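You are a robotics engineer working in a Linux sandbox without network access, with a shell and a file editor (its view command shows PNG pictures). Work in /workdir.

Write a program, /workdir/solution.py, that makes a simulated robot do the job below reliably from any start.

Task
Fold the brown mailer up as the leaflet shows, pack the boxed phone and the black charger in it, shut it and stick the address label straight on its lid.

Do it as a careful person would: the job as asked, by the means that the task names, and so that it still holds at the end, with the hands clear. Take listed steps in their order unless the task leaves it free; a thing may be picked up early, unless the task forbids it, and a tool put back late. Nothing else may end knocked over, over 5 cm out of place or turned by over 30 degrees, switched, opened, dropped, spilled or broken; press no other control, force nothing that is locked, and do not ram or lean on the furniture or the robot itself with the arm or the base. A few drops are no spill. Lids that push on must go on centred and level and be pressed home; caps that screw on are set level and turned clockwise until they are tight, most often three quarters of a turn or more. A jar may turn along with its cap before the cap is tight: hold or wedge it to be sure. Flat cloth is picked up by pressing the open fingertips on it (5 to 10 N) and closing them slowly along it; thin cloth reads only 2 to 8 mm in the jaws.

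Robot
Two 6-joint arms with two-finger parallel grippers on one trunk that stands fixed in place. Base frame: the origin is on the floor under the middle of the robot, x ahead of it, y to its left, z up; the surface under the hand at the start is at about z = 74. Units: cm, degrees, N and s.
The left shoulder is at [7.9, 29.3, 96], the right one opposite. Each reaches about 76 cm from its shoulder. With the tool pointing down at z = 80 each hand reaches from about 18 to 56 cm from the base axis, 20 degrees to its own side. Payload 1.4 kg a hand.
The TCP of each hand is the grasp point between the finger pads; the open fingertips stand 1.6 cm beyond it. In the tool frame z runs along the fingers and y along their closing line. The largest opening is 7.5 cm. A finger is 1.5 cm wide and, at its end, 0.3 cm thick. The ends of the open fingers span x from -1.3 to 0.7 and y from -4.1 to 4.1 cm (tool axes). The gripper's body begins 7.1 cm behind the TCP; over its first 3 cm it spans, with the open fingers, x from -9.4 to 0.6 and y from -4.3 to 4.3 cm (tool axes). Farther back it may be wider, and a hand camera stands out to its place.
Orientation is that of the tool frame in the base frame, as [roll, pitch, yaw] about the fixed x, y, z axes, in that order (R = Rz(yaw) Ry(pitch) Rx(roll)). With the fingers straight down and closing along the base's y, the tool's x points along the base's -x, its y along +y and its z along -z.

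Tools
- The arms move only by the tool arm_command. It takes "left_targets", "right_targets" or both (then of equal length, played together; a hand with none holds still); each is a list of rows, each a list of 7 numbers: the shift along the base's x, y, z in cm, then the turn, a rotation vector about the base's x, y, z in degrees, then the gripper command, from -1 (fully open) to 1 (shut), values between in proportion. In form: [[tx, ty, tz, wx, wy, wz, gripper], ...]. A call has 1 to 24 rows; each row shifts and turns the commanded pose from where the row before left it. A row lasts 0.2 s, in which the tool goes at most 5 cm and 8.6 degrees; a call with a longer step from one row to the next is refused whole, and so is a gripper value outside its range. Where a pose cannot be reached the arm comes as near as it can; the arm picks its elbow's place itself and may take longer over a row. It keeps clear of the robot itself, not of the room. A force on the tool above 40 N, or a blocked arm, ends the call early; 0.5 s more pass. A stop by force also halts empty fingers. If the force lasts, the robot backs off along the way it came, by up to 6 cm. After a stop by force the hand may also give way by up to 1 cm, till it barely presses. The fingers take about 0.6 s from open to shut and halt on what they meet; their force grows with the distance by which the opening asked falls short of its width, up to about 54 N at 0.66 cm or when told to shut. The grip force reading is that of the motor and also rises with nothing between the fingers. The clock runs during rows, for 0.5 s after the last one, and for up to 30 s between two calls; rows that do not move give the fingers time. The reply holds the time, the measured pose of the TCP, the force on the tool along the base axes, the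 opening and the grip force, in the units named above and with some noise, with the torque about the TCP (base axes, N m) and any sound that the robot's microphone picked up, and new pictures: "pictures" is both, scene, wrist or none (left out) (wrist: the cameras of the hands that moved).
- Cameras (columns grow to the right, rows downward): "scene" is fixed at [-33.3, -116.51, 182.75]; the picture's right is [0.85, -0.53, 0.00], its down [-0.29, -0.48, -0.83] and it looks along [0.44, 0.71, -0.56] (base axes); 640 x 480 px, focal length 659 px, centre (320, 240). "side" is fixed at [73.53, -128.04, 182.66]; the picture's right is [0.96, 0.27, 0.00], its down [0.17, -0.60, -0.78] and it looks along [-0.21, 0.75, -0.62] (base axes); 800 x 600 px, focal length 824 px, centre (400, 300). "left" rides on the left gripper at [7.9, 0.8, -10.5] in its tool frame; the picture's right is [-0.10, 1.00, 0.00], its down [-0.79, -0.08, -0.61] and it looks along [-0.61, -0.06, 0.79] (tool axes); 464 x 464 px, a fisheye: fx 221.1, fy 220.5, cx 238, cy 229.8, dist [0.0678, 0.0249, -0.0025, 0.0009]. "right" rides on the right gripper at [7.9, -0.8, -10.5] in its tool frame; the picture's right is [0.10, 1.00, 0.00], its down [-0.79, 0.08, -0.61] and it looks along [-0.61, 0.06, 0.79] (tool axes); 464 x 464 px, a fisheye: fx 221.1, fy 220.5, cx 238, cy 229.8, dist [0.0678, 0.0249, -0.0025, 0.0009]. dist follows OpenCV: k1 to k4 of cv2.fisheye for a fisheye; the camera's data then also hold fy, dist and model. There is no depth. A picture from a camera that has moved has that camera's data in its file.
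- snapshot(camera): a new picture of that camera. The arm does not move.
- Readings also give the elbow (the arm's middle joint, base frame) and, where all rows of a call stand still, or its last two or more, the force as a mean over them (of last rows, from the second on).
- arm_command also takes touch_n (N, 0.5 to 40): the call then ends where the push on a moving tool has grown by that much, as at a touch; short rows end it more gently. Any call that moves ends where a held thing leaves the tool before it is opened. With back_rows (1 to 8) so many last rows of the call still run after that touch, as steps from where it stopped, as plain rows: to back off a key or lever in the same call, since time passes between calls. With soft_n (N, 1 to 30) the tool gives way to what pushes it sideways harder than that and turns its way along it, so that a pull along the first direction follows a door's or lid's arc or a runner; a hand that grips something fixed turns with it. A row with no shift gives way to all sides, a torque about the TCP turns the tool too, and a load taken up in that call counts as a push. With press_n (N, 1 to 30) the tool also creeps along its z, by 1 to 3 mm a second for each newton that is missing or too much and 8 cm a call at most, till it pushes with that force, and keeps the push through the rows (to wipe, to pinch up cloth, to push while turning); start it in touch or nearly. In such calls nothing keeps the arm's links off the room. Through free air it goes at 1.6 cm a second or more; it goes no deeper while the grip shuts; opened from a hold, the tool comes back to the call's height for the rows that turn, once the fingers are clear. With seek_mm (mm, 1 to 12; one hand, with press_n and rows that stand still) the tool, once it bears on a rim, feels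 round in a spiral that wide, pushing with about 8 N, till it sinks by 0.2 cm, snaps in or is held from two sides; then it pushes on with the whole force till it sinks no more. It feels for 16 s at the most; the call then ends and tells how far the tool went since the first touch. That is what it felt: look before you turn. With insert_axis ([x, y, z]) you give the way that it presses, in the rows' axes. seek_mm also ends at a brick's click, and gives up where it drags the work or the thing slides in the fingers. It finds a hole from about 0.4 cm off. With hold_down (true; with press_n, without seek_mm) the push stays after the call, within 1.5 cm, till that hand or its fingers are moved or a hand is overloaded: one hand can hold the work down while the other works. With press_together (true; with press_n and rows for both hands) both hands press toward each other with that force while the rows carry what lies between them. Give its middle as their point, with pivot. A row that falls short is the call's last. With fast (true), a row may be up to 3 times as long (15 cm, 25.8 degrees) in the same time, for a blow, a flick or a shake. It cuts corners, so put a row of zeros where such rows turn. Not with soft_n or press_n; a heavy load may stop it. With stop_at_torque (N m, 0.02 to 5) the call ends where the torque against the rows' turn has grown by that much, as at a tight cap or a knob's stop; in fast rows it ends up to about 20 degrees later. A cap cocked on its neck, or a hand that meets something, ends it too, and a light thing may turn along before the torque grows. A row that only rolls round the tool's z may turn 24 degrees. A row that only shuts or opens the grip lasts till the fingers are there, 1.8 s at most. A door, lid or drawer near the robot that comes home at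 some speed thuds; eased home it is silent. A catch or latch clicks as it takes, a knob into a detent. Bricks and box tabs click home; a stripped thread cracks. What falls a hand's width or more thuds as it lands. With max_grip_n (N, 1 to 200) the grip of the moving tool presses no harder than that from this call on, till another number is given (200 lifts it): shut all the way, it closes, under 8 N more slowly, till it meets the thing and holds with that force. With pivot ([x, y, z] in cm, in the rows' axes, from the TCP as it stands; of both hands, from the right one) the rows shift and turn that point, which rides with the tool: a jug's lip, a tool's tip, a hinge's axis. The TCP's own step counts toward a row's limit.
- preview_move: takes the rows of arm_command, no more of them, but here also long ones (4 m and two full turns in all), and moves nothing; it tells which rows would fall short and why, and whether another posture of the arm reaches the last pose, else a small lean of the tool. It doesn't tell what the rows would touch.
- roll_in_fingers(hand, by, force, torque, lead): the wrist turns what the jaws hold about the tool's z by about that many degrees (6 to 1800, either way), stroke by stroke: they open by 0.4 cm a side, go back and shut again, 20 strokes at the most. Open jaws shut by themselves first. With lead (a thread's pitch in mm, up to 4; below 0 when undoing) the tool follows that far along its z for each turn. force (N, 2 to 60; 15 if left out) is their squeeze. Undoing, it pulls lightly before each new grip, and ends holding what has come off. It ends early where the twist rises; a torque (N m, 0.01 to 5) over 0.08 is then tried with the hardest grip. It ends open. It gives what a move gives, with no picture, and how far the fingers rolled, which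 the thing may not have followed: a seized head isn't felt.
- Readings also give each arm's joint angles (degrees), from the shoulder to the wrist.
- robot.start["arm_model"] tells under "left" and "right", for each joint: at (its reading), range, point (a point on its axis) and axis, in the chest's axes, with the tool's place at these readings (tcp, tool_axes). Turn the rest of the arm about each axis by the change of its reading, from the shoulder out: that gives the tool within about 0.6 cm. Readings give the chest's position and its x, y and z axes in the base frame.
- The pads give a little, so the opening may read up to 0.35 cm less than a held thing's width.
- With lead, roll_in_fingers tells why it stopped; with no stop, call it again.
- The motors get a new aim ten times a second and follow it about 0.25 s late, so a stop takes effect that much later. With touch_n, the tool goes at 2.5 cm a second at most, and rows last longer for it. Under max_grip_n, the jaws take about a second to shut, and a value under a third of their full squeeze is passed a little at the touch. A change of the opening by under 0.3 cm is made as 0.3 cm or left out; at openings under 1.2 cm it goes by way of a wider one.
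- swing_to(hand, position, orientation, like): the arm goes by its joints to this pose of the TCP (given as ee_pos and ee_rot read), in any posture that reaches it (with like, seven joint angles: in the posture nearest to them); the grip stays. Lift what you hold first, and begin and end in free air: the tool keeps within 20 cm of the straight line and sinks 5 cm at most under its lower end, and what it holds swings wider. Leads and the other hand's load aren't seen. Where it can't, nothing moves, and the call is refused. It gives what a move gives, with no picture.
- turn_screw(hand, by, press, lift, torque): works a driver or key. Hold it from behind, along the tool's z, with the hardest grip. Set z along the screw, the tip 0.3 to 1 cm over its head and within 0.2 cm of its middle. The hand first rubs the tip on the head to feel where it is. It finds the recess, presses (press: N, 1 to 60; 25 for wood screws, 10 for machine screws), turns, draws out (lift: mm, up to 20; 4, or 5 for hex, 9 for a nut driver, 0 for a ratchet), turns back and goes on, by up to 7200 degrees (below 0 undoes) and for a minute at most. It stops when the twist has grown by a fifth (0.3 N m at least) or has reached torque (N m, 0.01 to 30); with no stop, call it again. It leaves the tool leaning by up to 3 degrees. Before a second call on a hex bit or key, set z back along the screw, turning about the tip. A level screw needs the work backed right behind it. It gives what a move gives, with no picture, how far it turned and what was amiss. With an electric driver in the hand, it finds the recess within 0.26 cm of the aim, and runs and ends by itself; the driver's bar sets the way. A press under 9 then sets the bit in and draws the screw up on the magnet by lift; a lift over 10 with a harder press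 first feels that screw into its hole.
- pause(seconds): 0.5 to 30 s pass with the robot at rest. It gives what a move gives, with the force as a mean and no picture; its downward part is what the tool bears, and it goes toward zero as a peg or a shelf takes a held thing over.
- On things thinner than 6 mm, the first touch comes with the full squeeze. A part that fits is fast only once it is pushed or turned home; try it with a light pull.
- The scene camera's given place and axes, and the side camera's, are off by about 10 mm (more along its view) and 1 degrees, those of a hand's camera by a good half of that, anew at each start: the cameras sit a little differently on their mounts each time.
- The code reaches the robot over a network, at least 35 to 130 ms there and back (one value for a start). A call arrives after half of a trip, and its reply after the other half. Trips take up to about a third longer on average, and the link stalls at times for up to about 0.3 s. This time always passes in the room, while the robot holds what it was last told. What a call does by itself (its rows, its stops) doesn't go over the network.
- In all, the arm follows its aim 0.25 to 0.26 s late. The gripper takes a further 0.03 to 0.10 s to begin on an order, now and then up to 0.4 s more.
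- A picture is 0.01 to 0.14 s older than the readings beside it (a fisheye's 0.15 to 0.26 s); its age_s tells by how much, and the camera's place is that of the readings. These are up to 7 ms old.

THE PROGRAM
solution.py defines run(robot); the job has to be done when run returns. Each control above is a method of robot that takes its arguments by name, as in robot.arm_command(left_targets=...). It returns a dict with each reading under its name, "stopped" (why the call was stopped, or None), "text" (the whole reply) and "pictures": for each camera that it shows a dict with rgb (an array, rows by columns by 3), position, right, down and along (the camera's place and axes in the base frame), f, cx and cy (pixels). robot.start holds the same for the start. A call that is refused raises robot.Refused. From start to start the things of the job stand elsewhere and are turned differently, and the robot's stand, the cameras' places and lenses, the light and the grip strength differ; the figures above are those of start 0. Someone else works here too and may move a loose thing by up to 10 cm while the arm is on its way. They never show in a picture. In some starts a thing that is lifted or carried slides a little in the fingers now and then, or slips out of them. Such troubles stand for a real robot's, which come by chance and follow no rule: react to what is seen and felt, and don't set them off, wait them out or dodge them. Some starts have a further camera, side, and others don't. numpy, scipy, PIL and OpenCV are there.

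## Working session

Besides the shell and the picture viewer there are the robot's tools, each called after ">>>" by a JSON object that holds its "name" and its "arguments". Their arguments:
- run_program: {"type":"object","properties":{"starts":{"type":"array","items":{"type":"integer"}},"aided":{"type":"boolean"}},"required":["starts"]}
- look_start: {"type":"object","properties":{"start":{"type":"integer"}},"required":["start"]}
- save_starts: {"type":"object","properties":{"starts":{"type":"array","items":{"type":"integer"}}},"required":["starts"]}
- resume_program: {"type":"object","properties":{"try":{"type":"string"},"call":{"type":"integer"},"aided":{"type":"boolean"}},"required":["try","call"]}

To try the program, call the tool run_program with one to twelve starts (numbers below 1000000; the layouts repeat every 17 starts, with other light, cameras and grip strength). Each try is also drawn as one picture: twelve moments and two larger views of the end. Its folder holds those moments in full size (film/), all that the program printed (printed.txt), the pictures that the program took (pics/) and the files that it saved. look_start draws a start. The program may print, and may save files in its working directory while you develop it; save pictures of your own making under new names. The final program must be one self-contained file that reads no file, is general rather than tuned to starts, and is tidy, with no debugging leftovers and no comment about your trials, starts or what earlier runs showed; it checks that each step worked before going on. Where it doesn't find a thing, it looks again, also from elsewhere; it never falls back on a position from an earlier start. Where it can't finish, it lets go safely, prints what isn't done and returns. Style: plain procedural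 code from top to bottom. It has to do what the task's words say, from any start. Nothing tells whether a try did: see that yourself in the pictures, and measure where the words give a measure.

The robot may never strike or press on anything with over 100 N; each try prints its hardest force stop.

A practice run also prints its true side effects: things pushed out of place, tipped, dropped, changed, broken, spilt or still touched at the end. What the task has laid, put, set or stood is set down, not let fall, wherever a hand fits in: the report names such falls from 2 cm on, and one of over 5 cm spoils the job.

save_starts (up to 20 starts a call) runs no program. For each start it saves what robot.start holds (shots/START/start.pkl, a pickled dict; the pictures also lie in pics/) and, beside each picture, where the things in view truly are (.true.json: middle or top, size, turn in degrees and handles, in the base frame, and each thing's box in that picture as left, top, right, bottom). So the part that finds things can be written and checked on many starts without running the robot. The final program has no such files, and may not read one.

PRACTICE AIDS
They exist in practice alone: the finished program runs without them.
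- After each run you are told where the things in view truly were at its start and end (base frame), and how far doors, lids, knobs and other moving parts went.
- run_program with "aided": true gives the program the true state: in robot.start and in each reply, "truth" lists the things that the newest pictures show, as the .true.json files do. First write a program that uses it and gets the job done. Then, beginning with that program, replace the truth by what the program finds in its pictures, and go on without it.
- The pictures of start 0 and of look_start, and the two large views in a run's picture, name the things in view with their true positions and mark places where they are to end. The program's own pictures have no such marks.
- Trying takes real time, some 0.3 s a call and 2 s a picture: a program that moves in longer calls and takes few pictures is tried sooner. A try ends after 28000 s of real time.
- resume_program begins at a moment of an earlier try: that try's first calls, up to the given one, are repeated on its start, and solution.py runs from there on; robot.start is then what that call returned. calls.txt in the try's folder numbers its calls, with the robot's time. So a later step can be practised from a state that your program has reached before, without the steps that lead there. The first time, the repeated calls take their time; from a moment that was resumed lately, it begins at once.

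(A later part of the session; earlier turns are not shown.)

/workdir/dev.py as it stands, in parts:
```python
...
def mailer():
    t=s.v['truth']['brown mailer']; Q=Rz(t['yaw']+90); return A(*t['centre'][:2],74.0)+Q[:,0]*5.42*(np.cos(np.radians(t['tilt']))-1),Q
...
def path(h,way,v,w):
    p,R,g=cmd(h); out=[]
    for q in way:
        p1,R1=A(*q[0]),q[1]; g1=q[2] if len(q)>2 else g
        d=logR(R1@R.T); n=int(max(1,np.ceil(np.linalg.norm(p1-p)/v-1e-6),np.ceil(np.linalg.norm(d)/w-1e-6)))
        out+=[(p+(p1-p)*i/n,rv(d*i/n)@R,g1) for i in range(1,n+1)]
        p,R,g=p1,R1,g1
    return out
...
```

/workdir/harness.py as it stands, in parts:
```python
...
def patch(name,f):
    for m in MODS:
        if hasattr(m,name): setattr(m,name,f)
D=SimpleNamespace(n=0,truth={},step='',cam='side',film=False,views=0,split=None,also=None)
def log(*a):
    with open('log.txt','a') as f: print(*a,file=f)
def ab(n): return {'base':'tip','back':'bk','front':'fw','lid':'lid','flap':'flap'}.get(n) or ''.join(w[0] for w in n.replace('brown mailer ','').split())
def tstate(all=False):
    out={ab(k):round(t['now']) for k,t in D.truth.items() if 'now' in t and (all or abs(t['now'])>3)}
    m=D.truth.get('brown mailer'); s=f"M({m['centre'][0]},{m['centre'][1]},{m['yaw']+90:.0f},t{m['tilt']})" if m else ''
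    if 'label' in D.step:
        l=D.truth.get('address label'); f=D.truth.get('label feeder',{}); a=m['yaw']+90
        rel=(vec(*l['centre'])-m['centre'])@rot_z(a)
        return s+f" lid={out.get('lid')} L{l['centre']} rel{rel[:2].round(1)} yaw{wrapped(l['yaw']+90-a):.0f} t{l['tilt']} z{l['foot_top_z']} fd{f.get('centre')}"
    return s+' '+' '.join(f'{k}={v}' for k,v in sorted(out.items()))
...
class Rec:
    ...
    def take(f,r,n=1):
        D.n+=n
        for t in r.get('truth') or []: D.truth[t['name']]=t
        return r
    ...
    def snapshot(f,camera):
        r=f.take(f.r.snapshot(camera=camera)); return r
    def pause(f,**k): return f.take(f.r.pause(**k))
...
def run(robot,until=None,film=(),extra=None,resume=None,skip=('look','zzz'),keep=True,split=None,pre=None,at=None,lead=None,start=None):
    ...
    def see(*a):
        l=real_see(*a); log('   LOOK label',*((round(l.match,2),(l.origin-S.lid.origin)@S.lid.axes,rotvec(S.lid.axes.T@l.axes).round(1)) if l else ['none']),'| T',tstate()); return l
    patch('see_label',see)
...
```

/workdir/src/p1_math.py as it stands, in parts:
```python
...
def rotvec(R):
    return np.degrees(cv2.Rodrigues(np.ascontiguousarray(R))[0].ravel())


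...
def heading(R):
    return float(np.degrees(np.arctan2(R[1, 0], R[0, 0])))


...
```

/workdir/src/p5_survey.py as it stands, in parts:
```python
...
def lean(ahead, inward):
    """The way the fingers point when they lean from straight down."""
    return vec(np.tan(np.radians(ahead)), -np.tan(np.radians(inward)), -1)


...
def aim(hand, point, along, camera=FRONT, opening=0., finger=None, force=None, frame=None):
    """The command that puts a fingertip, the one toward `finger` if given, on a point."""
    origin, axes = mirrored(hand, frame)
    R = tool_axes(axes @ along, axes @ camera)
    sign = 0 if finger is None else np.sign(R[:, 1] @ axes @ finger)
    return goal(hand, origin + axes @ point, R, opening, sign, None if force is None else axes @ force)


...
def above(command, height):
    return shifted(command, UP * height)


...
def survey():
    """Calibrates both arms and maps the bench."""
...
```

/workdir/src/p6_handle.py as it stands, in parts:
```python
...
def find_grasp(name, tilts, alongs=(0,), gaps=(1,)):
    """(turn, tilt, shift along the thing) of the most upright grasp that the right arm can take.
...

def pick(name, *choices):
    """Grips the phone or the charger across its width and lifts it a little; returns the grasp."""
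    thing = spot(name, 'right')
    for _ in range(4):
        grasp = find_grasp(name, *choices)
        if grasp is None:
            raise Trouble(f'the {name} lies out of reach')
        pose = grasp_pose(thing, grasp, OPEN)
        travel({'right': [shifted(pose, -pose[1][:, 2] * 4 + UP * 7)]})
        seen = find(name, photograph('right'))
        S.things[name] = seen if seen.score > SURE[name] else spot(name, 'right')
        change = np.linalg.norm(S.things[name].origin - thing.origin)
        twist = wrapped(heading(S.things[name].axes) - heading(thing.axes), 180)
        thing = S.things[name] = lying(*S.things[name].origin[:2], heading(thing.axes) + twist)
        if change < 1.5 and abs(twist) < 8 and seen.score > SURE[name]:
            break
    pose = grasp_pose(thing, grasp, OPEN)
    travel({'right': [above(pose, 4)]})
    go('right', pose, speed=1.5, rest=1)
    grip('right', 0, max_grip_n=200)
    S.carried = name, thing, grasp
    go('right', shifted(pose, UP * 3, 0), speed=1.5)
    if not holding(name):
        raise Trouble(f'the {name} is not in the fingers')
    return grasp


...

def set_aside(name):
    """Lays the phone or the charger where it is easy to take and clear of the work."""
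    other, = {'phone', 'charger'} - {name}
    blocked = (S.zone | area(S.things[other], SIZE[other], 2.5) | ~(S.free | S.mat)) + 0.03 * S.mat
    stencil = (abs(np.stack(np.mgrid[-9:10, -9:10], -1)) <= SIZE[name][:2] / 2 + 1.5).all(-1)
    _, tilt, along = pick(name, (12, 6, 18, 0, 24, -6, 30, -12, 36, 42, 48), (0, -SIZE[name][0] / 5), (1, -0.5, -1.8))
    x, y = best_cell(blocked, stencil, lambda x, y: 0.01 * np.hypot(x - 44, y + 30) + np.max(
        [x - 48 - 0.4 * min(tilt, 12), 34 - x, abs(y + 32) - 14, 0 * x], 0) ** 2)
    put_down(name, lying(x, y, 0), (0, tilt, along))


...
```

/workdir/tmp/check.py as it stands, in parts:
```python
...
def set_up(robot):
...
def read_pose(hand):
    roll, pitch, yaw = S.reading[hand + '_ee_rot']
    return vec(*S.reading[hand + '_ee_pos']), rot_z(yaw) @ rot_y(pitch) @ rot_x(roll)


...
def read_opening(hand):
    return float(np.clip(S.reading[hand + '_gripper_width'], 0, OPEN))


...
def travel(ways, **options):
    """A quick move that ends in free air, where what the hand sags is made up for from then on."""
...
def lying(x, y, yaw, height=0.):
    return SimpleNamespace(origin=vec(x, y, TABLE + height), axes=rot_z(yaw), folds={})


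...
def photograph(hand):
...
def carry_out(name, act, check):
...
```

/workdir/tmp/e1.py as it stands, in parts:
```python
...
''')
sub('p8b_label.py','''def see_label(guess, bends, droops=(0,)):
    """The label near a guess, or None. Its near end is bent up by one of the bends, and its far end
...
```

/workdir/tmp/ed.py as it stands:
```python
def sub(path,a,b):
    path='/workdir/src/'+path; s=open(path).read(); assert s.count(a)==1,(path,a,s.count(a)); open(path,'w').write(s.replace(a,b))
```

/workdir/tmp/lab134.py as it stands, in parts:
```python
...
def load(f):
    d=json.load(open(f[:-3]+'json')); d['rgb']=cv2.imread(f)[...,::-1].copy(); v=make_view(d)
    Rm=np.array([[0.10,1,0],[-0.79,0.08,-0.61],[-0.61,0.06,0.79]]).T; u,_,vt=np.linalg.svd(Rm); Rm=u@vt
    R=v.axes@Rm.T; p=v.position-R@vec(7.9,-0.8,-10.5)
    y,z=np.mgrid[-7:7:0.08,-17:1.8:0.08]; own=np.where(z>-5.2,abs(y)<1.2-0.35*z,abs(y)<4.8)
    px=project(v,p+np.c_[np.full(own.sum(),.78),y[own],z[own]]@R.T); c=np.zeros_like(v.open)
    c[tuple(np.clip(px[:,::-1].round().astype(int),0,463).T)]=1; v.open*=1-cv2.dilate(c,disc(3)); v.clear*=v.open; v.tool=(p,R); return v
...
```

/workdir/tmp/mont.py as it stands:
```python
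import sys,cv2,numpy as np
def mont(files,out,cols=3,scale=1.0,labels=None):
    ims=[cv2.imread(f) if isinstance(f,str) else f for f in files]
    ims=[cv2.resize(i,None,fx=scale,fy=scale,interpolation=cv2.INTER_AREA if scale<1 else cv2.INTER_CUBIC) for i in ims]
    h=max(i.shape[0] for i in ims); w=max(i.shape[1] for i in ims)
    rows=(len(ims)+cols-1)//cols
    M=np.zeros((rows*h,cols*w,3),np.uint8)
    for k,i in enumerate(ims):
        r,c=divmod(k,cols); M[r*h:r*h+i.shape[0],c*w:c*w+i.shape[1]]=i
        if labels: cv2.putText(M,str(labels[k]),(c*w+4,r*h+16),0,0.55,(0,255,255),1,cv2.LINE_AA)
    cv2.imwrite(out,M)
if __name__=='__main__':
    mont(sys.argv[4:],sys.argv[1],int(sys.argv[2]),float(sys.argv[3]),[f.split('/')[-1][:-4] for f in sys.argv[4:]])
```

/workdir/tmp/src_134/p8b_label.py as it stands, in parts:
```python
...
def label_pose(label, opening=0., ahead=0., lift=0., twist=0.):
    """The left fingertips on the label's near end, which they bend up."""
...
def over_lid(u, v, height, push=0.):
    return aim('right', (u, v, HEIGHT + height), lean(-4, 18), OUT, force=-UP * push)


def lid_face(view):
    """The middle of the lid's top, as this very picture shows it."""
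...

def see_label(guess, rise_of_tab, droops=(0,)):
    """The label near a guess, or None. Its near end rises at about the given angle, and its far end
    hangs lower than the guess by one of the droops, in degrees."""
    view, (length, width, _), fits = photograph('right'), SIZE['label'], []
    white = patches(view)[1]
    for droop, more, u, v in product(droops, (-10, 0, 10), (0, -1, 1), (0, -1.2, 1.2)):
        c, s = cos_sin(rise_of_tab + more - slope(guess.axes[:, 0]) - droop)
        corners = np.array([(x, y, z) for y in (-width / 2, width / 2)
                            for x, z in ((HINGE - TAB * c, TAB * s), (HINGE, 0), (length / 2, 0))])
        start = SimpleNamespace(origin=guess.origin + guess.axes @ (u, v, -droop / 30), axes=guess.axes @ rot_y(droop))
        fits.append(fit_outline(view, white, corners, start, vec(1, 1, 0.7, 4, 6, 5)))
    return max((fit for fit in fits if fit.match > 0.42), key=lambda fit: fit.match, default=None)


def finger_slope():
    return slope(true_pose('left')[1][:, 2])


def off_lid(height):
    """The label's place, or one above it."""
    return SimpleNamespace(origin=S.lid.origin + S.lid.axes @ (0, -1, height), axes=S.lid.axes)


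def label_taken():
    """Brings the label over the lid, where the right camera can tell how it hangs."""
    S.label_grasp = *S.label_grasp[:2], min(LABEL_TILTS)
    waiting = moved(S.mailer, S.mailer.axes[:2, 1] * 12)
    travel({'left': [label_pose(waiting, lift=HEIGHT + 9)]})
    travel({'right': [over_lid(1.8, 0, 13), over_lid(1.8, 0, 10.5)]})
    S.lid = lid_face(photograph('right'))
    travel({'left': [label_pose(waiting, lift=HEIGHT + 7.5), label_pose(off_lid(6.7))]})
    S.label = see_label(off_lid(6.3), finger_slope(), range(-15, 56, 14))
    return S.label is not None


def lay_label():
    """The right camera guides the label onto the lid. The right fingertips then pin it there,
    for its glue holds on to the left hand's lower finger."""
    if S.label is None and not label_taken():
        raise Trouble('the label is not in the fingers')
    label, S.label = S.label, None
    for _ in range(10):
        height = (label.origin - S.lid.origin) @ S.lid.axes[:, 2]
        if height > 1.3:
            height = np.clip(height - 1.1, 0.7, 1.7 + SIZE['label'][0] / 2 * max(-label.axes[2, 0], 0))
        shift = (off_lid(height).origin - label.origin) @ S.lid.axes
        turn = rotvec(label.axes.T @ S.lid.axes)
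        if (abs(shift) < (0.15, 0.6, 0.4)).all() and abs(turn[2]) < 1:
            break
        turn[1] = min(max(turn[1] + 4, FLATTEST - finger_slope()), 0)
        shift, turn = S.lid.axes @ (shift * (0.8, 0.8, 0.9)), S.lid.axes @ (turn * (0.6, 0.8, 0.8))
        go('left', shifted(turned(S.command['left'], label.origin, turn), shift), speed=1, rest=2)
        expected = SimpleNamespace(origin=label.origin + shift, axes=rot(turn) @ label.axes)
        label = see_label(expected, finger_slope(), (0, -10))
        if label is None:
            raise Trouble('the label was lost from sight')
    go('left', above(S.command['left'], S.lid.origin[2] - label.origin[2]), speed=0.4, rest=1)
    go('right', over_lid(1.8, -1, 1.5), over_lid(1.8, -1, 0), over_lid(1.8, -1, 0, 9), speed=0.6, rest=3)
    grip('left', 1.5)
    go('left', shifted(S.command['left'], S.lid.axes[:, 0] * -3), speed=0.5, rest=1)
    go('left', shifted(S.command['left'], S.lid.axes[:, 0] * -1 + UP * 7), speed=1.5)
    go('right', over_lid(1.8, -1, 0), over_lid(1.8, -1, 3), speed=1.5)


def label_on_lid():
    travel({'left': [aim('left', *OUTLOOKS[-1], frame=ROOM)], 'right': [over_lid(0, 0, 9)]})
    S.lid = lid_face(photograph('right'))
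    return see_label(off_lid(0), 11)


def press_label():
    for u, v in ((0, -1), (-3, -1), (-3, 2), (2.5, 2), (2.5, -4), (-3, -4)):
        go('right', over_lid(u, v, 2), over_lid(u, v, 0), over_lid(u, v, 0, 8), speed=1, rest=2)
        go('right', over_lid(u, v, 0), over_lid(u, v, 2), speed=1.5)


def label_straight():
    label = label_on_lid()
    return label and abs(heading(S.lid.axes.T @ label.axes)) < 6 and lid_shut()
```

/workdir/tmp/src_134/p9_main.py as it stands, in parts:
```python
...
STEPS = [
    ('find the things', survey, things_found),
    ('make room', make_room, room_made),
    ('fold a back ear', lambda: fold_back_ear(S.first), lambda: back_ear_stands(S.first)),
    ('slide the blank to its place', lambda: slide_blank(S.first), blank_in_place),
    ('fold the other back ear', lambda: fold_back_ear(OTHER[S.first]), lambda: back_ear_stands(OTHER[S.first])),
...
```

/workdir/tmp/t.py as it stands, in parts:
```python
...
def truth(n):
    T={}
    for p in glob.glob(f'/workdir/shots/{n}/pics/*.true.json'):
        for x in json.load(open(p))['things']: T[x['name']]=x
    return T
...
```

```bash
cd /workdir; cat runs/140_start202/printed.txt; wc -l runs/140_start202/calls.txt; tail -150 runs/140_start202/calls.txt | awk '{printf "%s:%s:%s ", $1,$2,substr($4,1,1)} NF>4{printf "[%s]", $0}'; echo; ls runs/140_start202/pics | tail -60 | grep png | tr '\n' ' '; grep -n "LID_LENGTH *=\|LID_U, \|LID_LENGTH," src/*.py | head; grep -n -i "stop\|block" runs/140_start191/calls.txt; tail -50 runs/140_start191/calls.txt | awk '{printf "%s:%s:%s ", $1,$2,substr($4,1,1)}'; cat runs/140_start191/printed.txt
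```

```text
Trouble trying to make room: the phone is not in the fingers
Trouble trying to take the label: the label was not found
Trouble trying to take the label: the label was not found
Trouble trying to take the label: the label was not found
Trouble trying to lay the label on the lid: the label is not in the fingers
Trouble trying to lay the label on the lid: the label is not in the fingers
Trouble trying to lay the label on the lid: the label is not in the fingers
Not done: lay the label on the lid; press the label on straight
589 runs/140_start202/calls.txt
440:808.4:a 441:809.6:a 442:811.0:a 443:812.0:a 444:813.0:a 445:814.0:a 446:815.4:a 447:816.4:a 448:817.5:a 449:818.6:a 450:819.6:a 451:821.6:a 452:823.2:a 453:825.6:a 454:825.7:s 455:825.8:s 456:827.9:a 457:828.0:s 458:832.4:a 459:832.5:s 460:834.1:a 461:835.7:a 462:837.4:a 463:838.6:a 464:839.6:a 465:840.6:a 466:841.6:a 467:843.5:a 468:845.9:a 469:848.4:a 470:848.5:s 471:850.4:a 472:850.5:s 473:855.3:a 474:855.4:s 475:857.4:a 476:857.5:s 477:860.0:a 478:860.0:s 479:862.2:a 480:862.3:s 481:864.7:a 482:864.8:s 483:865.9:a 484:867.1:a 485:871.3:a 486:872.9:a 487:873.0:s 488:874.8:a 489:874.9:s 490:879.6:a 491:879.7:s 492:881.7:a 493:881.8:s 494:884.3:a 495:884.4:s 496:886.6:a 497:886.7:s 498:889.1:a 499:889.2:s 500:890.5:a 501:891.6:a 502:895.8:a 503:897.4:a 504:897.5:s 505:899.4:a 506:899.5:s 507:904.1:a 508:904.2:s 509:906.1:a 510:906.2:s 511:908.5:a 512:908.6:s 513:910.8:a 514:910.9:s 515:913.3:a 516:913.4:s 517:914.5:a 518:915.7:a 519:919.9:a 520:921.5:a 521:921.5:s 522:923.4:a 523:923.5:s 524:925.4:a 525:925.5:s 526:927.0:a 527:927.1:s 528:928.9:a 529:929.0:s 530:930.4:a 531:930.5:s 532:931.9:a 533:932.0:s 534:933.5:a 535:933.6:s 536:935.2:a 537:935.3:s 538:936.7:a 539:936.8:s 540:938.4:a 541:943.8:a 542:945.4:a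 543:947.0:a 544:949.2:a 545:950.8:a 546:952.6:a 547:956.8:a 548:956.9:s 549:957.0:s 550:961.3:a 551:962.7:a 552:962.8:s 553:964.7:a 554:964.7:s 555:966.2:a 556:967.5:a 557:968.3:a 558:969.5:a 559:973.6:a 560:973.8:s 561:973.9:s 562:978.3:a 563:979.7:a 564:979.8:s 565:981.6:a 566:981.7:s 567:983.1:a 568:984.3:a 569:985.1:a 570:986.5:a 571:990.6:a 572:990.7:s 573:990.9:s 574:995.2:a 575:996.6:a 576:996.7:s 577:998.5:a 578:998.6:s 579:1000.0:a 580:1001.2:a 581:1002.1:a 582:1003.3:a 583:1007.5:a 584:1007.6:s 585:1007.7:s 586:1008.6:a 587:1009.8:a 588:1010.8:a 589:1013.2:a 
561_right.png 563_left.png 565_left.png 567_left.png 569_left.png 571_left.png 576_right.png 578_right.png 580_right.png 582_right.png 584_right.png 586_right.png 588_right.png 590_right.png 592_right.png 594_right.png 604_right.png 605_right.png 608_right.png 610_right.png 616_right.png 617_right.png 620_right.png 622_right.png 628_right.png 629_right.png 633_right.png 635_right.png 641_right.png 642_right.png src/p3_see.py:63:EAR_V, WING_V, LID_LENGTH = 9.5, 8.68, 10.52
src/p3_see.py:80:            [(-DEPTH, EAR_V), (-LID_U, EAR_V), (-LID_U, 1.1), (-11.1, 0.8), (-10.8, 0.01)], about_u)),
src/p3_see.py:81:        'back': (None, (1, 0), DEPTH, symmetric([(DEPTH, EAR_V), (LID_U, EAR_V)], about_u)),
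src/p3_see.py:82:        'lid': ('back', (1, 0), LID_U, symmetric([(LID_U, WING_V), (22.39, WING_V)], about_u)),
src/p8_pack.py:56:    return on_lid(lid, LID_LENGTH, 0, v) + rot_y(-lid - flap) @ (off, 0, along)
464:786.6:a 465:788.4:a 466:789.7:a 467:790.7:a 468:791.7:a 469:792.6:a 470:794.4:a 471:796.8:a 472:799.4:a 473:799.5:s 474:801.3:a 475:801.4:s 476:803.8:a 477:803.9:s 478:805.5:a 479:805.6:s 480:807.2:a 481:807.3:s 482:808.7:a 483:808.7:s 484:810.3:a 485:816.0:a 486:817.5:a 487:819.1:a 488:821.3:a 489:822.9:a 490:824.9:a 491:828.9:a 492:828.9:s 493:829.1:s 494:833.2:a 495:834.8:a 496:838.2:a 497:839.9:a 498:842.8:a 499:844.4:a 500:848.0:a 501:849.6:a 502:852.2:a 503:853.0:a 504:854.3:a 505:855.5:a 506:855.6:s 507:855.9:s 508:857.0:a 509:859.6:a 510:859.6:s 511:859.8:s 512:861.4:a 513:863.1:a Trouble trying to make room: the charger is not in the fingers
Trouble trying to press the label on straight: stopped in row 10 (right hand): the force on the tool passed its limit at 40 N (the readings are from after the stop); the commanded pose is now the measured one
The mailer is packed, shut and labelled.
```

```bash
cd /workdir/tmp; python - <<'E'
from ed import sub
sub('p6_handle.py', '''def set_aside(name):
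    """Lays the phone or the charger where it is easy to take and clear of the work."""
    other, = {'phone', 'charger'} - {name}
''', '''def draw_nearer(name):
    """Drags a thing toward the right shoulder, with the shut fingers on the near part of its top."""
    thing, size, shoulder = S.things[name], SIZE[name], S.arm['right'].points[0]
    near = np.clip((shoulder - thing.origin) @ thing.axes, 1.7 - size / 2, size / 2 - 1.7)
    x, y, _ = thing.origin + thing.axes @ (near * (1, 1, 0)) - shoulder
    frame, distance = lying(*shoulder[:2], np.degrees(np.arctan2(y, x))), np.hypot(x, y)
    tilt = np.interp(distance, (60, 70), (32, 52))

    def on_top(drawn, push=0.):
        return aim('right', (distance - drawn, 0, size[2]), lean(tilt - drawn, 0), force=-UP * push, frame=frame)

    travel({'right': [above(on_top(8), 10), above(on_top(1), 3)]})
    go('right', on_top(0), on_top(0, 8), speed=0.8, rest=2)
    go('right', on_top(5, 8), on_top(10, 8), speed=1, rest=1)
    go('right', on_top(10), above(on_top(10), 10))


def set_aside(name):
    """Lays the phone or the charger where it is easy to take and clear of the work."""
    other, = {'phone', 'charger'} - {name}
    choices = (12, 6, 18, 0, 24, -6, 30, -12, 36, 42, 48), (0, -SIZE[name][0] / 5), (1, -0.5, -1.8)
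    if not find_grasp(name, *choices) and S.things[name].origin[0] > 45:
        draw_nearer(name)
''')
sub('p6_handle.py', '''pick(name, (12, 6, 18, 0, 24, -6, 30, -12, 36, 42, 48), (0, -SIZE[name][0] / 5), (1, -0.5, -1.8))''','''pick(name, *choices)''')
sub('p8b_label.py', '''    travel({'left': [label_pose(waiting, lift=HEIGHT + 9)]})
    travel({'right': [over_lid(1.8, 0, 13), over_lid(1.8, 0, 10.5)]})
    S.lid = lid_face(photograph('right'))
    travel({'left': [label_pose(waiting, lift=HEIGHT + 7.5), label_pose(off_lid(6.7))]})
    S.label = see_label(off_lid(6.3), finger_slope(), range(-15, 56, 14))
''','''    travel({'left': [label_pose(waiting, lift=HEIGHT + 10)]})
    travel({'right': [over_lid(1.8, 0, 14), over_lid(1.8, 0, 11.7)]})
    S.lid = lid_face(photograph('right'))
    travel({'left': [label_pose(waiting, lift=HEIGHT + 8.7), label_pose(off_lid(7.9))]})
    S.label = see_label(off_lid(7.5), finger_slope(), range(-15, 70, 14))
''')
sub('p8b_label.py', '''    """The right camera guides the label onto the lid. The right fingertips then pin it there,
    for its glue holds on to the left hand's lower finger."""''','''    """The right camera guides the label onto the lid, far edge first if that hangs down. The right
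    fingertips then pin it there, for its glue holds on to the left hand's lower finger."""''')
sub('p8b_label.py', '''    label, S.label = S.label, None
    for _ in range(10):
        height = (label.origin - S.lid.origin) @ S.lid.axes[:, 2]
        if height > 1.3:
            height = np.clip(height - 1.1, 0.7, 1.7 + SIZE['label'][0] / 2 * max(-label.axes[2, 0], 0))
        shift = (off_lid(height).origin - label.origin) @ S.lid.axes
''','''    label, S.label, half = S.label, None, SIZE['label'][0] / 2
    for _ in range(12):
        height, hang = (label.origin - S.lid.origin) @ S.lid.axes[:, 2], half * max(-label.axes[2, 0], 0)
        if height > 1.3:
            height = np.clip(height - 1.1, 0.7, 1.7 + hang)
        ahead = half - np.sqrt(half ** 2 - min(hang, height) ** 2)
        shift = (off_lid(height).origin - label.origin) @ S.lid.axes + (ahead, 0, 0)
''')
sub('p8b_label.py', "label = see_label(expected, finger_slope(), (0, -10))","label = see_label(expected, finger_slope(), (0, -10, -20))")
E
cd /workdir; grep -n "set_aside" -B6 -A6 src/p8_pack.py
cat > solution.py <<'E'
import sys,os,pickle; sys.path.insert(0,'/workdir')
import harness
from harness import *
def run(robot):
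    rec=harness.Rec(robot); D.skip=('zzz',); D.cam='scene'; D.n=467; D.marks={}
    st,_=pickle.loads(pickle.load(open('/workdir/runs/141_start202/marks.pkl','rb'))[1][2])
    late,_=pickle.loads(pickle.load(open('/workdir/runs/137_start136/marks.pkl','rb'))[20][2])
    vars(S).update(st); S.robot=rec; S.reading=rec.take(robot.pause(seconds=.5)); S.locked=late['locked']; S.carried=None; S.holder=None
    rec.snapshot('scene'); m=D.truth['brown mailer']; log('truth',m, late['mailer'].origin, _['brown mailer']['centre'], heading(late['mailer'].axes), _['brown mailer']['yaw'])
    S.mailer=lying(*m['centre'][:2],m['yaw']+90); S.mailer.folds=dict(late['mailer'].folds)
    S.command={h:(*read_pose(h),0.) for h in HANDS}; S.label_grasp=((0,1,0),15,38); S.label=None
    real_see=M.see_label
    def see(*a):
        l=real_see(*a); log('   LOOK label',*((round(l.match,2),(l.origin-S.lid.origin)@S.lid.axes,rotvec(S.lid.axes.T@l.axes).round(1)) if l else ['none']),'slope',round(finger_slope()),'| T',tstate()); return l
    patch('see_label',see)
    D.step='label'; D.film=True; D.cam=S.devcam
    try:
        log('taken',label_taken()); lay_label(); log('on lid',bool(label_on_lid())); D.film=False; press_label(); log('straight',label_straight(),tstate())
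    except Trouble as e: log('TROUBLE',e)
    print(tstate())
E
```

```text
10-        return aim('right', (u, v, height + 0.93), lean(ahead, tilt), OUT, opening)
11-
12-    width = SIZE[name][1]
13-    floor = CARD + width * 0.08 + (SIZE['phone'][2] if name == 'charger' else 0)
14-    park('left')
15-    if not find_grasp(name, PACKING_TILTS):
16:        set_aside(name)
17-    grasp = pick(name, PACKING_TILTS)
18-    tilt, outward = grasp[1], -S.mailer.axes[:, 1] * max(26 - fingertip('right')[1], 0)
19-    carry(shifted(grasp_pose(S.things[name], grasp, 0), outward), pose(-1, 26, 0, ahead=0))
20-    S.things[name] = lying(*true_pose('right')[0][:2], 90)
21-    if holding(name):
22-        go('right', pose(-1.5, 21, 10), pose(-0.5, 0, 10), rest=1)
```

>>> {"name": "resume_program", "arguments": {"try": "140_start202", "call": 467, "aided": true}}

```text
start 202: the program ran to its end; ended at 928 s after 74 calls; force stops 0; side effects: none; picture: runs/142_start202/film.png
truly, at the start (base frame, cm): brown mailer middle [33.0, 4.4, 74.1], turned -82.0 degrees; boxed phone middle [38.9, -33.0, 74.8], turned 105.0 degrees; brown mailer inside top [33.4, 4.5, 74.3], turned -82.0 degrees; black charger middle [48.0, -11.4, 75.0], turned 57.0 degrees; address label middle [44.2, 27.1, 81.5], turned -80.0 degrees; brown mailer right wall top middle [35.3, -12.1, 74.1], turned to 0.0 degrees (shut 90.0, open 0.0); brown mailer right outer wall middle [34.8, -8.5, 74.1], turned to -0.0 degrees (shut 90.0, open 0.0); brown mailer right front ear middle [26.2, -8.5, 74.1], turned to -0.0 degrees (shut 90.0, open 0.0); brown mailer right inner wall middle [35.7, -15.6, 74.1], turned to 0.0 degrees (shut 90.0, open 0.0); brown mailer left outer wall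 middle [31.2, 17.4, 74.1], turned to -0.0 degrees (shut 90.0, open 0.0); brown mailer left wall top middle [30.7, 21.0, 74.1], turned to 0.0 degrees (shut 90.0, open 0.0); brown mailer left front ear middle [22.9, 15.1, 74.1], turned to -0.0 degrees (shut 90.0, open 0.0); brown mailer right back ear middle [43.0, -6.2, 74.1], turned to 0.0 degrees (shut 90.0, open 0.0); brown mailer left inner wall middle [30.2, 24.5, 74.1], turned to 0.0 degrees (shut 90.0, open 0.0); brown mailer left back ear middle [39.8, 17.4, 74.1], turned to 0.0 degrees (shut 90.0, open 0.0); brown mailer front wall middle [24.4, 3.3, 74.1], turned to 0.0 degrees (shut 90.0, open 0.0)
truly, at the end (base frame, cm): address label middle [42.7, -2.6, 80.6], turned -129.0 degrees; brown mailer right wall top middle [37.3, -9.3, 80.7], turned to 81.0 degrees (shut 90.0, open 0.0); brown mailer right lid wing middle [38.0, -8.7, 78.0], turned to 92.0 degrees (shut 90.0, open 0.0); brown mailer right outer wall middle [37.1, -9.6, 77.4], turned to 89.6 degrees (shut 90.0, open 0.0); brown mailer right inner wall middle [37.6, -9.1, 77.6], turned to 98.3 degrees (shut 90.0, open 0.0); brown mailer left wall top middle [49.5, 5.3, 80.7], turned to 80.3 degrees (shut 90.0, open 0.0); brown mailer front wall middle [39.2, 1.5, 77.4], turned to 89.3 degrees (shut 90.0, open 0.0); brown mailer tuck flap middle [39.4, 1.3, 77.3], turned to 88.2 degrees (shut 90.0, open 0.0); brown mailer lid middle [43.4, -2.0, 80.4], turned to 91.4 degrees (shut 90.0, open 0.0); brown mailer left inner wall middle [49.2, 5.0, 77.6], turned to 99.0 degrees (shut 90.0, open 0.0); brown mailer left outer wall middle [49.7, 5.6, 77.4], turned to 89.7 degrees (shut 90.0, open 0.0); label feeder middle [47.9, 27.7, 77.7], turned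 -80.0 degrees; brown mailer back wall middle [47.5, -5.4, 77.4], turned to 91.1 degrees (shut 90.0, open 0.0); leaflet middle [71.9, 8.8, 87.3], turned -92.0 degrees
truly, parts that move: brown mailer right wall top turns from 90 (shut) to 0 (open) degrees: 0 at the start, -0.1 to 97.9 on the way, 81 at the end; brown mailer right outer wall turns from 90 (shut) to 0 (open) degrees: -0 at the start, -0.8 to 90.4 on the way, 89.6 at the end; brown mailer right front ear turns from 90 (shut) to 0 (open) degrees: -0 at the start, -76 to 172.1 on the way, 89.5 at the end; brown mailer right inner wall turns from 90 (shut) to 0 (open) degrees: 0 at the start, -0.1 to 107.3 on the way, 98.3 at the end; brown mailer left outer wall turns from 90 (shut) to 0 (open) degrees: -0 at the start, -0.2 to 90.4 on the way, 89.7 at the end; brown mailer left wall top turns from 90 (shut) to 0 (open) degrees: 0 at the start, 0 to 99 on the way, 80.3 at the end; brown mailer left front ear turns from 90 (shut) to 0 (open) degrees: -0 at the start, -76 to 172.1 on the way, 89.5 at the end; brown mailer right back ear turns from 90 (shut) to 0 (open) degrees: 0 at the start, 0 to 172 on the way, 89.5 at the end
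M(43.4,-2.0,-40,t0) lid=None L[42.7, -2.6, 80.6] rel[-0.2 -0.9] yaw1 t3 z[80.4, 80.8] fd[47.9, 27.7, 77.7]
```

```bash
cd /workdir; cut -c1-250 runs/142_start202/log.txt | grep -v "^#.*press_label"; ls runs/142_start202/pics | grep png | tr '\n' ' '; cat tmp/pp.py
```

```text
truth {'name': 'brown mailer', 'centre': [43.4, -2.0, 74.1], 'size': [19.6, 10.8, 0.3], 'yaw': -130.0, 'tilt': 0, 'foot_top_z': [74.0, 74.3]} [43.57  2.37 74.02] [43.7, 2.4, 74.1] -38.22663803256621 -128.0
#470 label_taken:130 L[-2.9 10.1 17.9] w0.00 g61 F[-1 1 0] R[ 6. 15.8 19. ] w0.00 g42 F[-1 0 0]    M(43.4,-2.0,-40,t0) lid=None L[49.6, 7.2, 89.0] rel[-1.2 11. ] yaw1 t75 z[84.4, 93.7] fd[47.9, 27.7, 77.7]
#472 label_taken:131 L[-2.9 10.1 17.9] w0.00 g60 F[-1 1 1] R[ 2.1 0. 18.6] w0.00 g42 F[2 1 1]    M(43.4,-2.0,-40,t0) lid=None L[49.6, 7.2, 89.1] rel[-1.2 11. ] yaw1 t75 z[84.4, 93.7] fd[47.9, 27.7, 77.7]
#475 label_taken:133 L[-2.4 -2.6 16.1] w0.00 g60 F[-1 2 0] R[ 2.1 0. 18.6] w0.00 g42 F[1 1 0]    M(43.4,-2.0,-40,t0) lid=None L[41.8, -2.8, 87.2] rel[-0.7 -1.6] yaw1 t73 z[82.5, 91.9] fd[47.9, 27.7, 77.7]
   LOOK label 0.54 [-0.05 -0.54  5.75] [-0.5 75.9 -0.1] slope 34 | T M(43.4,-2.0,-40,t0) lid=None L[41.8, -2.8, 87.2] rel[-0.7 -1.6] yaw1 t74 z[82.5, 91.9] fd[47.9, 27.7, 77.7]
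taken True
#478 lay_label:155 L[ 0. -3. 15.] w0.00 g61 F[-1 2 1] R[ 2.1 0. 18.6] w0.00 g42 F[1 0 2]    M(43.4,-2.0,-40,t0) lid=None L[43.4, -4.9, 86.3] rel[ 1.9 -2.2] yaw2 t69 z[81.7, 90.9] fd[47.9, 27.7, 77.7]
   LOOK label 0.59 [ 2.43 -1.31  5.61] [-1.4 70.4  0.3] slope 30 | T M(43.4,-2.0,-40,t0) lid=None L[43.4, -4.9, 86.3] rel[ 1.9 -2.2] yaw2 t69 z[81.7, 90.9] fd[47.9, 27.7, 77.7]
#481 lay_label:155 L[ 0.7 -2.8 14.2] w0.00 g60 F[ 0 -1 1] R[ 2.  0. 18.6] w0.00 g42 F[1 0 1]    M(43.4,-2.0,-40,t0) lid=None L[44.2, -5.2, 85.6] rel[ 2.7 -1.9] yaw1 t67 z[81.0, 90.2] fd[47.9, 27.7, 77.7]
   LOOK label 0.64 [ 3.04 -1.39  5.55] [-1.2 66.7 -0.5] slope 28 | T M(43.4,-2.0,-40,t0) lid=None L[44.2, -5.2, 85.6] rel[ 2.7 -1.9] yaw1 t67 z[81.0, 90.2] fd[47.9, 27.7, 77.7]
#484 lay_label:155 L[ 0.6 -2.7 13.5] w0.00 g60 F[0 0 2] R[ 2.  0. 18.6] w0.00 g42 F[0 0 1]    M(43.4,-2.0,-40,t0) lid=None L[45.1, -4.8, 84.8] rel[ 3.1 -1.1] yaw1 t44 z[80.8, 88.9] fd[47.9, 27.7, 77.7]
   LOOK label 0.7 [ 3.68 -1.28  4.56] [ 4.1 45.9  1. ] slope 27 | T M(43.4,-2.0,-40,t0) lid=None L[45.1, -4.8, 84.8] rel[ 3.1 -1.1] yaw1 t44 z[80.8, 88.9] fd[47.9, 27.7, 77.7]
#487 lay_label:155 L[-1. -2.3 12.7] w0.00 g60 F[-2 -1 0] R[ 2. -0. 18.6] w0.00 g42 F[ 1 -1 1]    M(43.4,-2.0,-40,t0) lid=None L[44.2, -3.9, 84.3] rel[ 1.8 -0.9] yaw0 t36 z[80.8, 87.7] fd[47.9, 27.7, 77.7]
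   LOOK label 0.76 [ 2.28 -1.27  4.34] [ 3.7 38.8  1.2] slope 26 | T M(43.4,-2.0,-40,t0) lid=None L[44.2, -3.9, 84.3] rel[ 1.8 -0.9] yaw0 t36 z[80.8, 87.7] fd[47.9, 27.7, 77.7]
#490 lay_label:155 L[-2.7 -1.7 10.8] w0.00 g60 F[ 1 -1 -2] R[ 2.  0. 18.6] w0.00 g42 F[0 0 1]    M(43.4,-2.0,-40,t0) lid=None L[43.4, -2.9, 83.1] rel[ 0.6 -0.7] yaw1 t44 z[80.8, 85.5] fd[47.9, 27.7, 77.7]
   LOOK label 0.76 [ 0.69 -0.96  2.48] [-0.5 32.   0.9] slope 29 | T M(43.4,-2.0,-40,t0) lid=None L[43.4, -2.9, 83.1] rel[ 0.6 -0.7] yaw1 t44 z[80.8, 85.5] fd[47.9, 27.7, 77.7]
#493 lay_label:155 L[-3. -1.7 10.4] w0.00 g60 F[1 0 2] R[ 2.  0. 18.6] w0.00 g42 F[1 0 0]    M(43.4,-2.0,-40,t0) lid=None L[43.2, -2.8, 83.0] rel[ 0.4 -0.7] yaw0 t42 z[80.8, 85.1] fd[47.9, 27.7, 77.7]
   LOOK label 0.76 [ 0.49 -0.89  2.16] [-0.6 31.5  0.3] slope 28 | T M(43.4,-2.0,-40,t0) lid=None L[43.2, -2.8, 83.0] rel[ 0.4 -0.7] yaw0 t42 z[80.8, 85.1] fd[47.9, 27.7, 77.7]
#496 lay_label:155 L[-3. -1.8 9.6] w0.00 g61 F[0 0 2] R[ 2.  0. 18.5] w0.00 g43 F[1 0 2]    M(43.4,-2.0,-40,t0) lid=None L[43.3, -2.8, 82.4] rel[ 0.4 -0.7] yaw0 t33 z[80.7, 84.0] fd[47.9, 27.7, 77.7]
   LOOK label 0.81 [ 0.43 -0.79  1.45] [-1.  22.   0.5] slope 27 | T M(43.4,-2.0,-40,t0) lid=None L[43.3, -2.8, 82.4] rel[ 0.4 -0.7] yaw0 t33 z[80.7, 84.0] fd[47.9, 27.7, 77.7]
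#499 lay_label:155 L[-3.3 -1.9 8.7] w0.00 g60 F[0 0 1] R[ 2.  0. 18.5] w0.00 g42 F[1 1 1]    M(43.4,-2.0,-40,t0) lid=None L[43.2, -2.6, 81.9] rel[ 0.2 -0.6] yaw1 t9 z[80.8, 83.0] fd[47.9, 27.7, 77.7]
   LOOK label 0.86 [ 0.15 -0.82  0.92] [-2.6  4.3  0.1] slope 27 | T M(43.4,-2.0,-40,t0) lid=None L[43.2, -2.6, 81.9] rel[ 0.2 -0.6] yaw1 t9 z[80.8, 83.0] fd[47.9, 27.7, 77.7]
#502 lay_label:155 L[-3.6 -2.1 8.4] w0.00 g61 F[0 0 1] R[ 2.  0. 18.5] w0.00 g42 F[2 1 2]    M(43.4,-2.0,-40,t0) lid=None L[42.9, -2.6, 81.7] rel[ 0.  -0.8] yaw0 t5 z[80.7, 82.7] fd[47.9, 27.7, 77.7]
   LOOK label 0.87 [-0.08 -1.05  0.69] [-1.5  3.9  0.1] slope 27 | T M(43.4,-2.0,-40,t0) lid=None L[42.9, -2.6, 81.7] rel[ 0.  -0.8] yaw0 t5 z[80.7, 82.7] fd[47.9, 27.7, 77.7]
#505 lay_label:160 L[-3.6 -2.1 8. ] w0.00 g60 F[0 0 2] R[ 2.  0. 18.5] w0.00 g42 F[ 2 -1 0]    M(43.5,-2.0,-40,t0) lid=None L[42.9, -2.6, 81.4] rel[-0.1 -0.8] yaw0 t4 z[80.5, 82.3] fd[47.9, 27.7, 77.7]
#507 lay_label:161 L[-3.6 -2.2 7.8] w0.03 g60 F[0 0 2] R[ 2. -1.  6.9] w0.00 g42 F[2 1 7]    M(43.4,-2.0,-40,t0) lid=None L[42.8, -2.6, 81.2] rel[-0.1 -0.8] yaw1 t3 z[80.4, 82.0] fd[47.9, 27.7, 77.7]
#509 lay_label:161 L[-3.6 -2.2 7.8] w0.00 g60 F[1 1 1] R[ 2. -0.9 6.8] w0.00 g42 F[ 0 -1 13]    M(43.4,-2.0,-40,t0) lid=None L[42.8, -2.6, 81.2] rel[-0.1 -0.8] yaw1 t3 z[80.4, 82.0] fd[47.9, 27.7, 77.7]
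#511 lay_label:162 L[-3.6 -2.2 7.9] w1.50 g0 F[0 1 2] R[ 2. -0.9 6.8] w0.00 g42 F[-1 -1 12]    M(43.4,-2.0,-40,t0) lid=None L[42.7, -2.6, 80.9] rel[-0.2 -0.9] yaw1 t3 z[80.4, 81.4] fd[47.9, 27.7, 77.7]
#513 lay_label:163 L[-6.8 -2.  6.9] w1.50 g0 F[ 1 -1 -2] R[ 2. -0.9 6.8] w0.00 g42 F[ 0 0 12]    M(43.4,-2.0,-40,t0) lid=None L[42.7, -2.6, 80.6] rel[-0.2 -0.9] yaw1 t3 z[80.4, 80.8] fd[47.9, 27.7, 77.7]
#515 lay_label:164 L[-7.7 -2.1 13.9] w1.50 g0 F[ 0 0 -3] R[ 2. -0.9 6.8] w0.00 g43 F[ 0 -1 12]    M(43.4,-2.0,-40,t0) lid=None L[42.7, -2.6, 80.6] rel[-0.2 -0.9] yaw1 t3 z[80.4, 80.8] fd[47.9, 27.7, 77.7]
#517 lay_label:165 L[-7.7 -2.1 13.9] w1.50 g0 F[ 0 0 -2] R[ 1.8 -0.5 8.1] w0.00 g43 F[ 0 0 -1]    M(43.4,-2.0,-40,t0) lid=None L[42.7, -2.6, 80.6] rel[-0.2 -0.9] yaw1 t3 z[80.4, 80.8] fd[47.9, 27.7, 77.7]
#519 label_on_lid:169 L[-26.7 20.6 20.3] w0.00 g44 F[-1 0 -1] R[ 0.  0.2 14.4] w0.00 g42 F[ 0 0 -1]    M(43.4,-2.0,-40,t0) lid=None L[42.7, -2.6, 80.6] rel[-0.2 -0.9] yaw1 t3 z[80.4, 80.8] fd[47.9, 27.7, 77.7]
   LOOK label 0.94 [-0.26 -0.83  0.36] [-0.  -1.6  0.7] slope 78 | T M(43.4,-2.0,-40,t0) lid=None L[42.7, -2.6, 80.6] rel[-0.2 -0.9] yaw1 t3 z[80.4, 80.8] fd[47.9, 27.7, 77.7]
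on lid True
#535 label_straight:181>label_on_lid:169 L[-26.7 20.7 20.3] w0.00 g44 F[-1 0 0] R[ 0.1 -0.2 15.4] w0.00 g42 F[1 1 0]    
   LOOK label 0.95 [-0.19 -1.02  0.26] [-0.4 -0.5  0.7] slope 78 | T M(43.4,-2.0,-40,t0) lid=None L[42.7, -2.6, 80.6] rel[-0.2 -0.9] yaw1 t3 z[80.4, 80.8] fd[47.9, 27.7, 77.7]
#538 look:65>rise:43 L[-26.7 20.6 20.4] w0.00 g44 F[-2 1 -1] R[ 0.1 -0.2 15.4] w0.00 g42 F[2 1 0]    
#539 lid_shut:162>look:68 L[-15.  9.6 19.2] w0.00 g44 F[-3 1 0] R[ 6.8 16.5 18.7] w0.00 g42 F[2 0 0]    
straight True M(43.4,-2.0,-40,t0) lid=None L[42.7, -2.6, 80.6] rel[-0.2 -0.9] yaw1 t3 z[80.4, 80.8] fd[47.9, 27.7, 77.7]
523_scene.png 525_side.png 527_side.png 528_right.png 530_side.png 531_right.png 533_side.png 534_right.png 536_side.png 537_right.png 539_side.png 540_right.png 542_side.png 543_right.png 545_side.png 546_right.png 548_side.png 549_right.png 551_side.png 552_right.png 554_side.png 555_right.png 557_side.png 558_right.png 560_side.png 562_side.png 564_side.png 566_side.png 568_side.png 570_side.png 572_side.png 575_side.png 576_right.png 577_right.png 591_right.png 592_right.png 595_left.png 596_right.png # usage: pp.py RUN cols scale name name ...
import sys,glob,cv2
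sys.path.insert(0,'/workdir/tmp')
from mont import mont
a=sys.argv
ims=[];names=[]
for spec in a[3:]:
    run,lst=spec.split(':')
    d=glob.glob(f'/workdir/runs/{run}*')[0]
    for n in lst.split(','):
        f=glob.glob(f'{d}/pics/{int(n):03d}_*.png')[0]
        i=cv2.imread(f)
        if i.shape[0]==464: i=i[::-1,::-1].copy()
        ims.append(i); names.append(run[-3:]+' '+f.split('/')[-1][:-4])
mont(ims,'/workdir/tmp/a.png',int(a[1]),float(a[2]),names)
```

```bash
cd /workdir; python tmp/pp.py 4 0.8 142_start202:528,534,540,546,552,558,577,592; sed -n 50,66p runs/140_start198/calls.txt | awk '{printf "%s:%s:%s ", $1,$2,substr($4,1,1)}'
```

```text
50:76.5:a 51:76.7:s 52:79.1:a 53:79.3:s 54:81.2:a 55:82.7:a 56:84.7:a 57:85.8:a 58:86.9:a 59:88.1:a 60:89.3:a 61:91.2:a 62:91.3:s 63:93.2:a 64:93.4:s 65:94.8:a 66:96.8:a 
```

View /workdir/tmp/a.png

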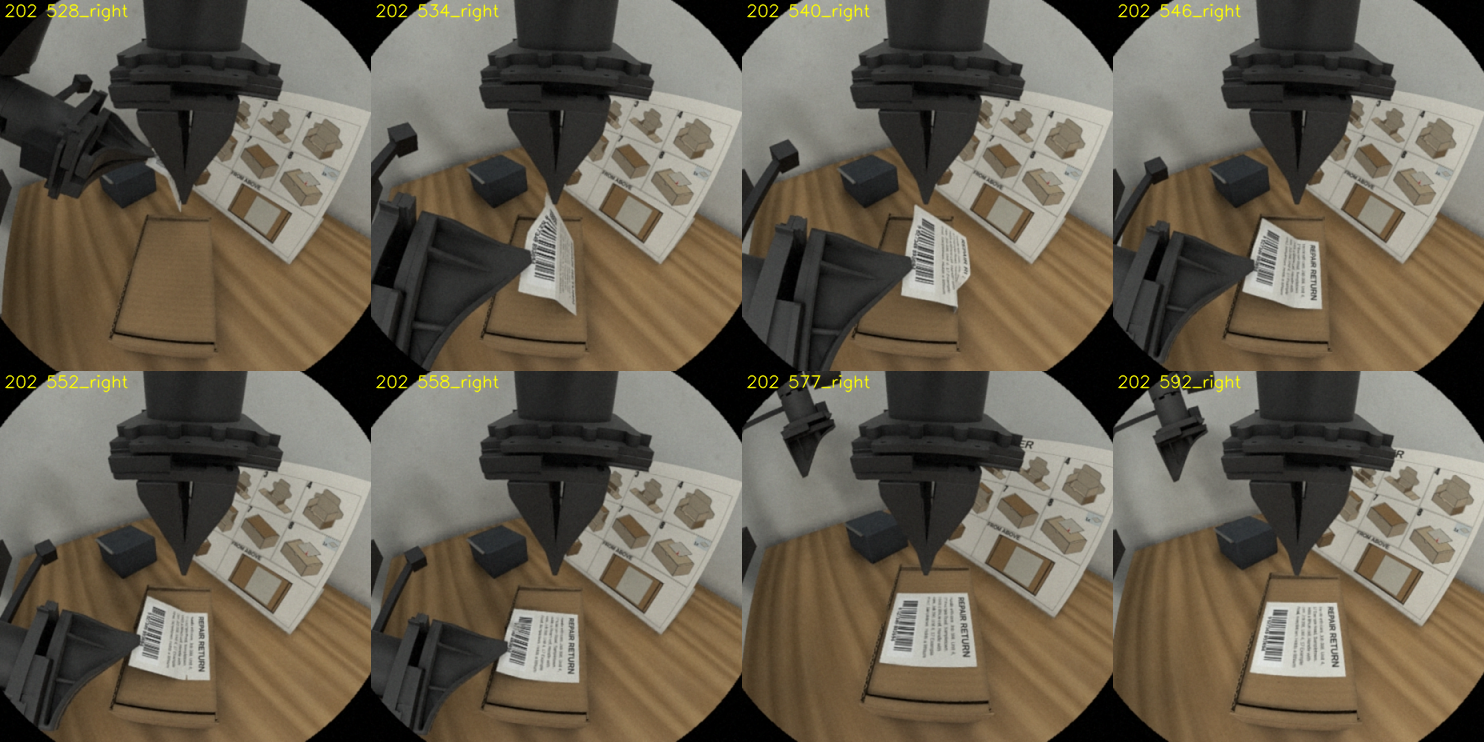

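>>> {"name": "save_starts", "arguments": {"starts": [198]}}

```text
shots/198: start.pkl, pics/000_scene.true.json, pics/000_right.true.json, pics/000_left.true.json, pics/000_side.true.json
```

```bash
cd /workdir; cat > solution.py <<'E'
import sys,os,pickle; sys.path.insert(0,'/workdir')
import harness
from harness import *
def run(robot):
    first=pickle.load(open('/workdir/shots/198/start.pkl','rb'))
    class Old: start=first
    rec=harness.Rec(robot); D.skip=('zzz',); D.cam='side'; D.n=61; D.marks={}
    set_up(Old); S.robot=rec; S.reading=rec.take(robot.pause(seconds=.5))
    S.command={h:(*read_pose(h),read_opening(h)) for h in HANDS}
    def ph(): 
        t=D.truth['boxed phone']; return f"phone {t['centre']} {t['yaw']} t{t['tilt']} "+str(D.truth['brown mailer']['centre'])
    harness.tstate=ph
    real=M.draw_nearer
    def dn(name):
        D.film=True; real(name); D.film=False
    patch('draw_nearer',dn)
    survey(); log({k:(v.origin.round(1),round(v.score,2)) for k,v in S.things.items()})
    M.print=lambda *a:(print(*a),log(*a))
    log('room',M.carry_out(*M.STEPS[1]),ph())
E
```

```text
(no output)
```

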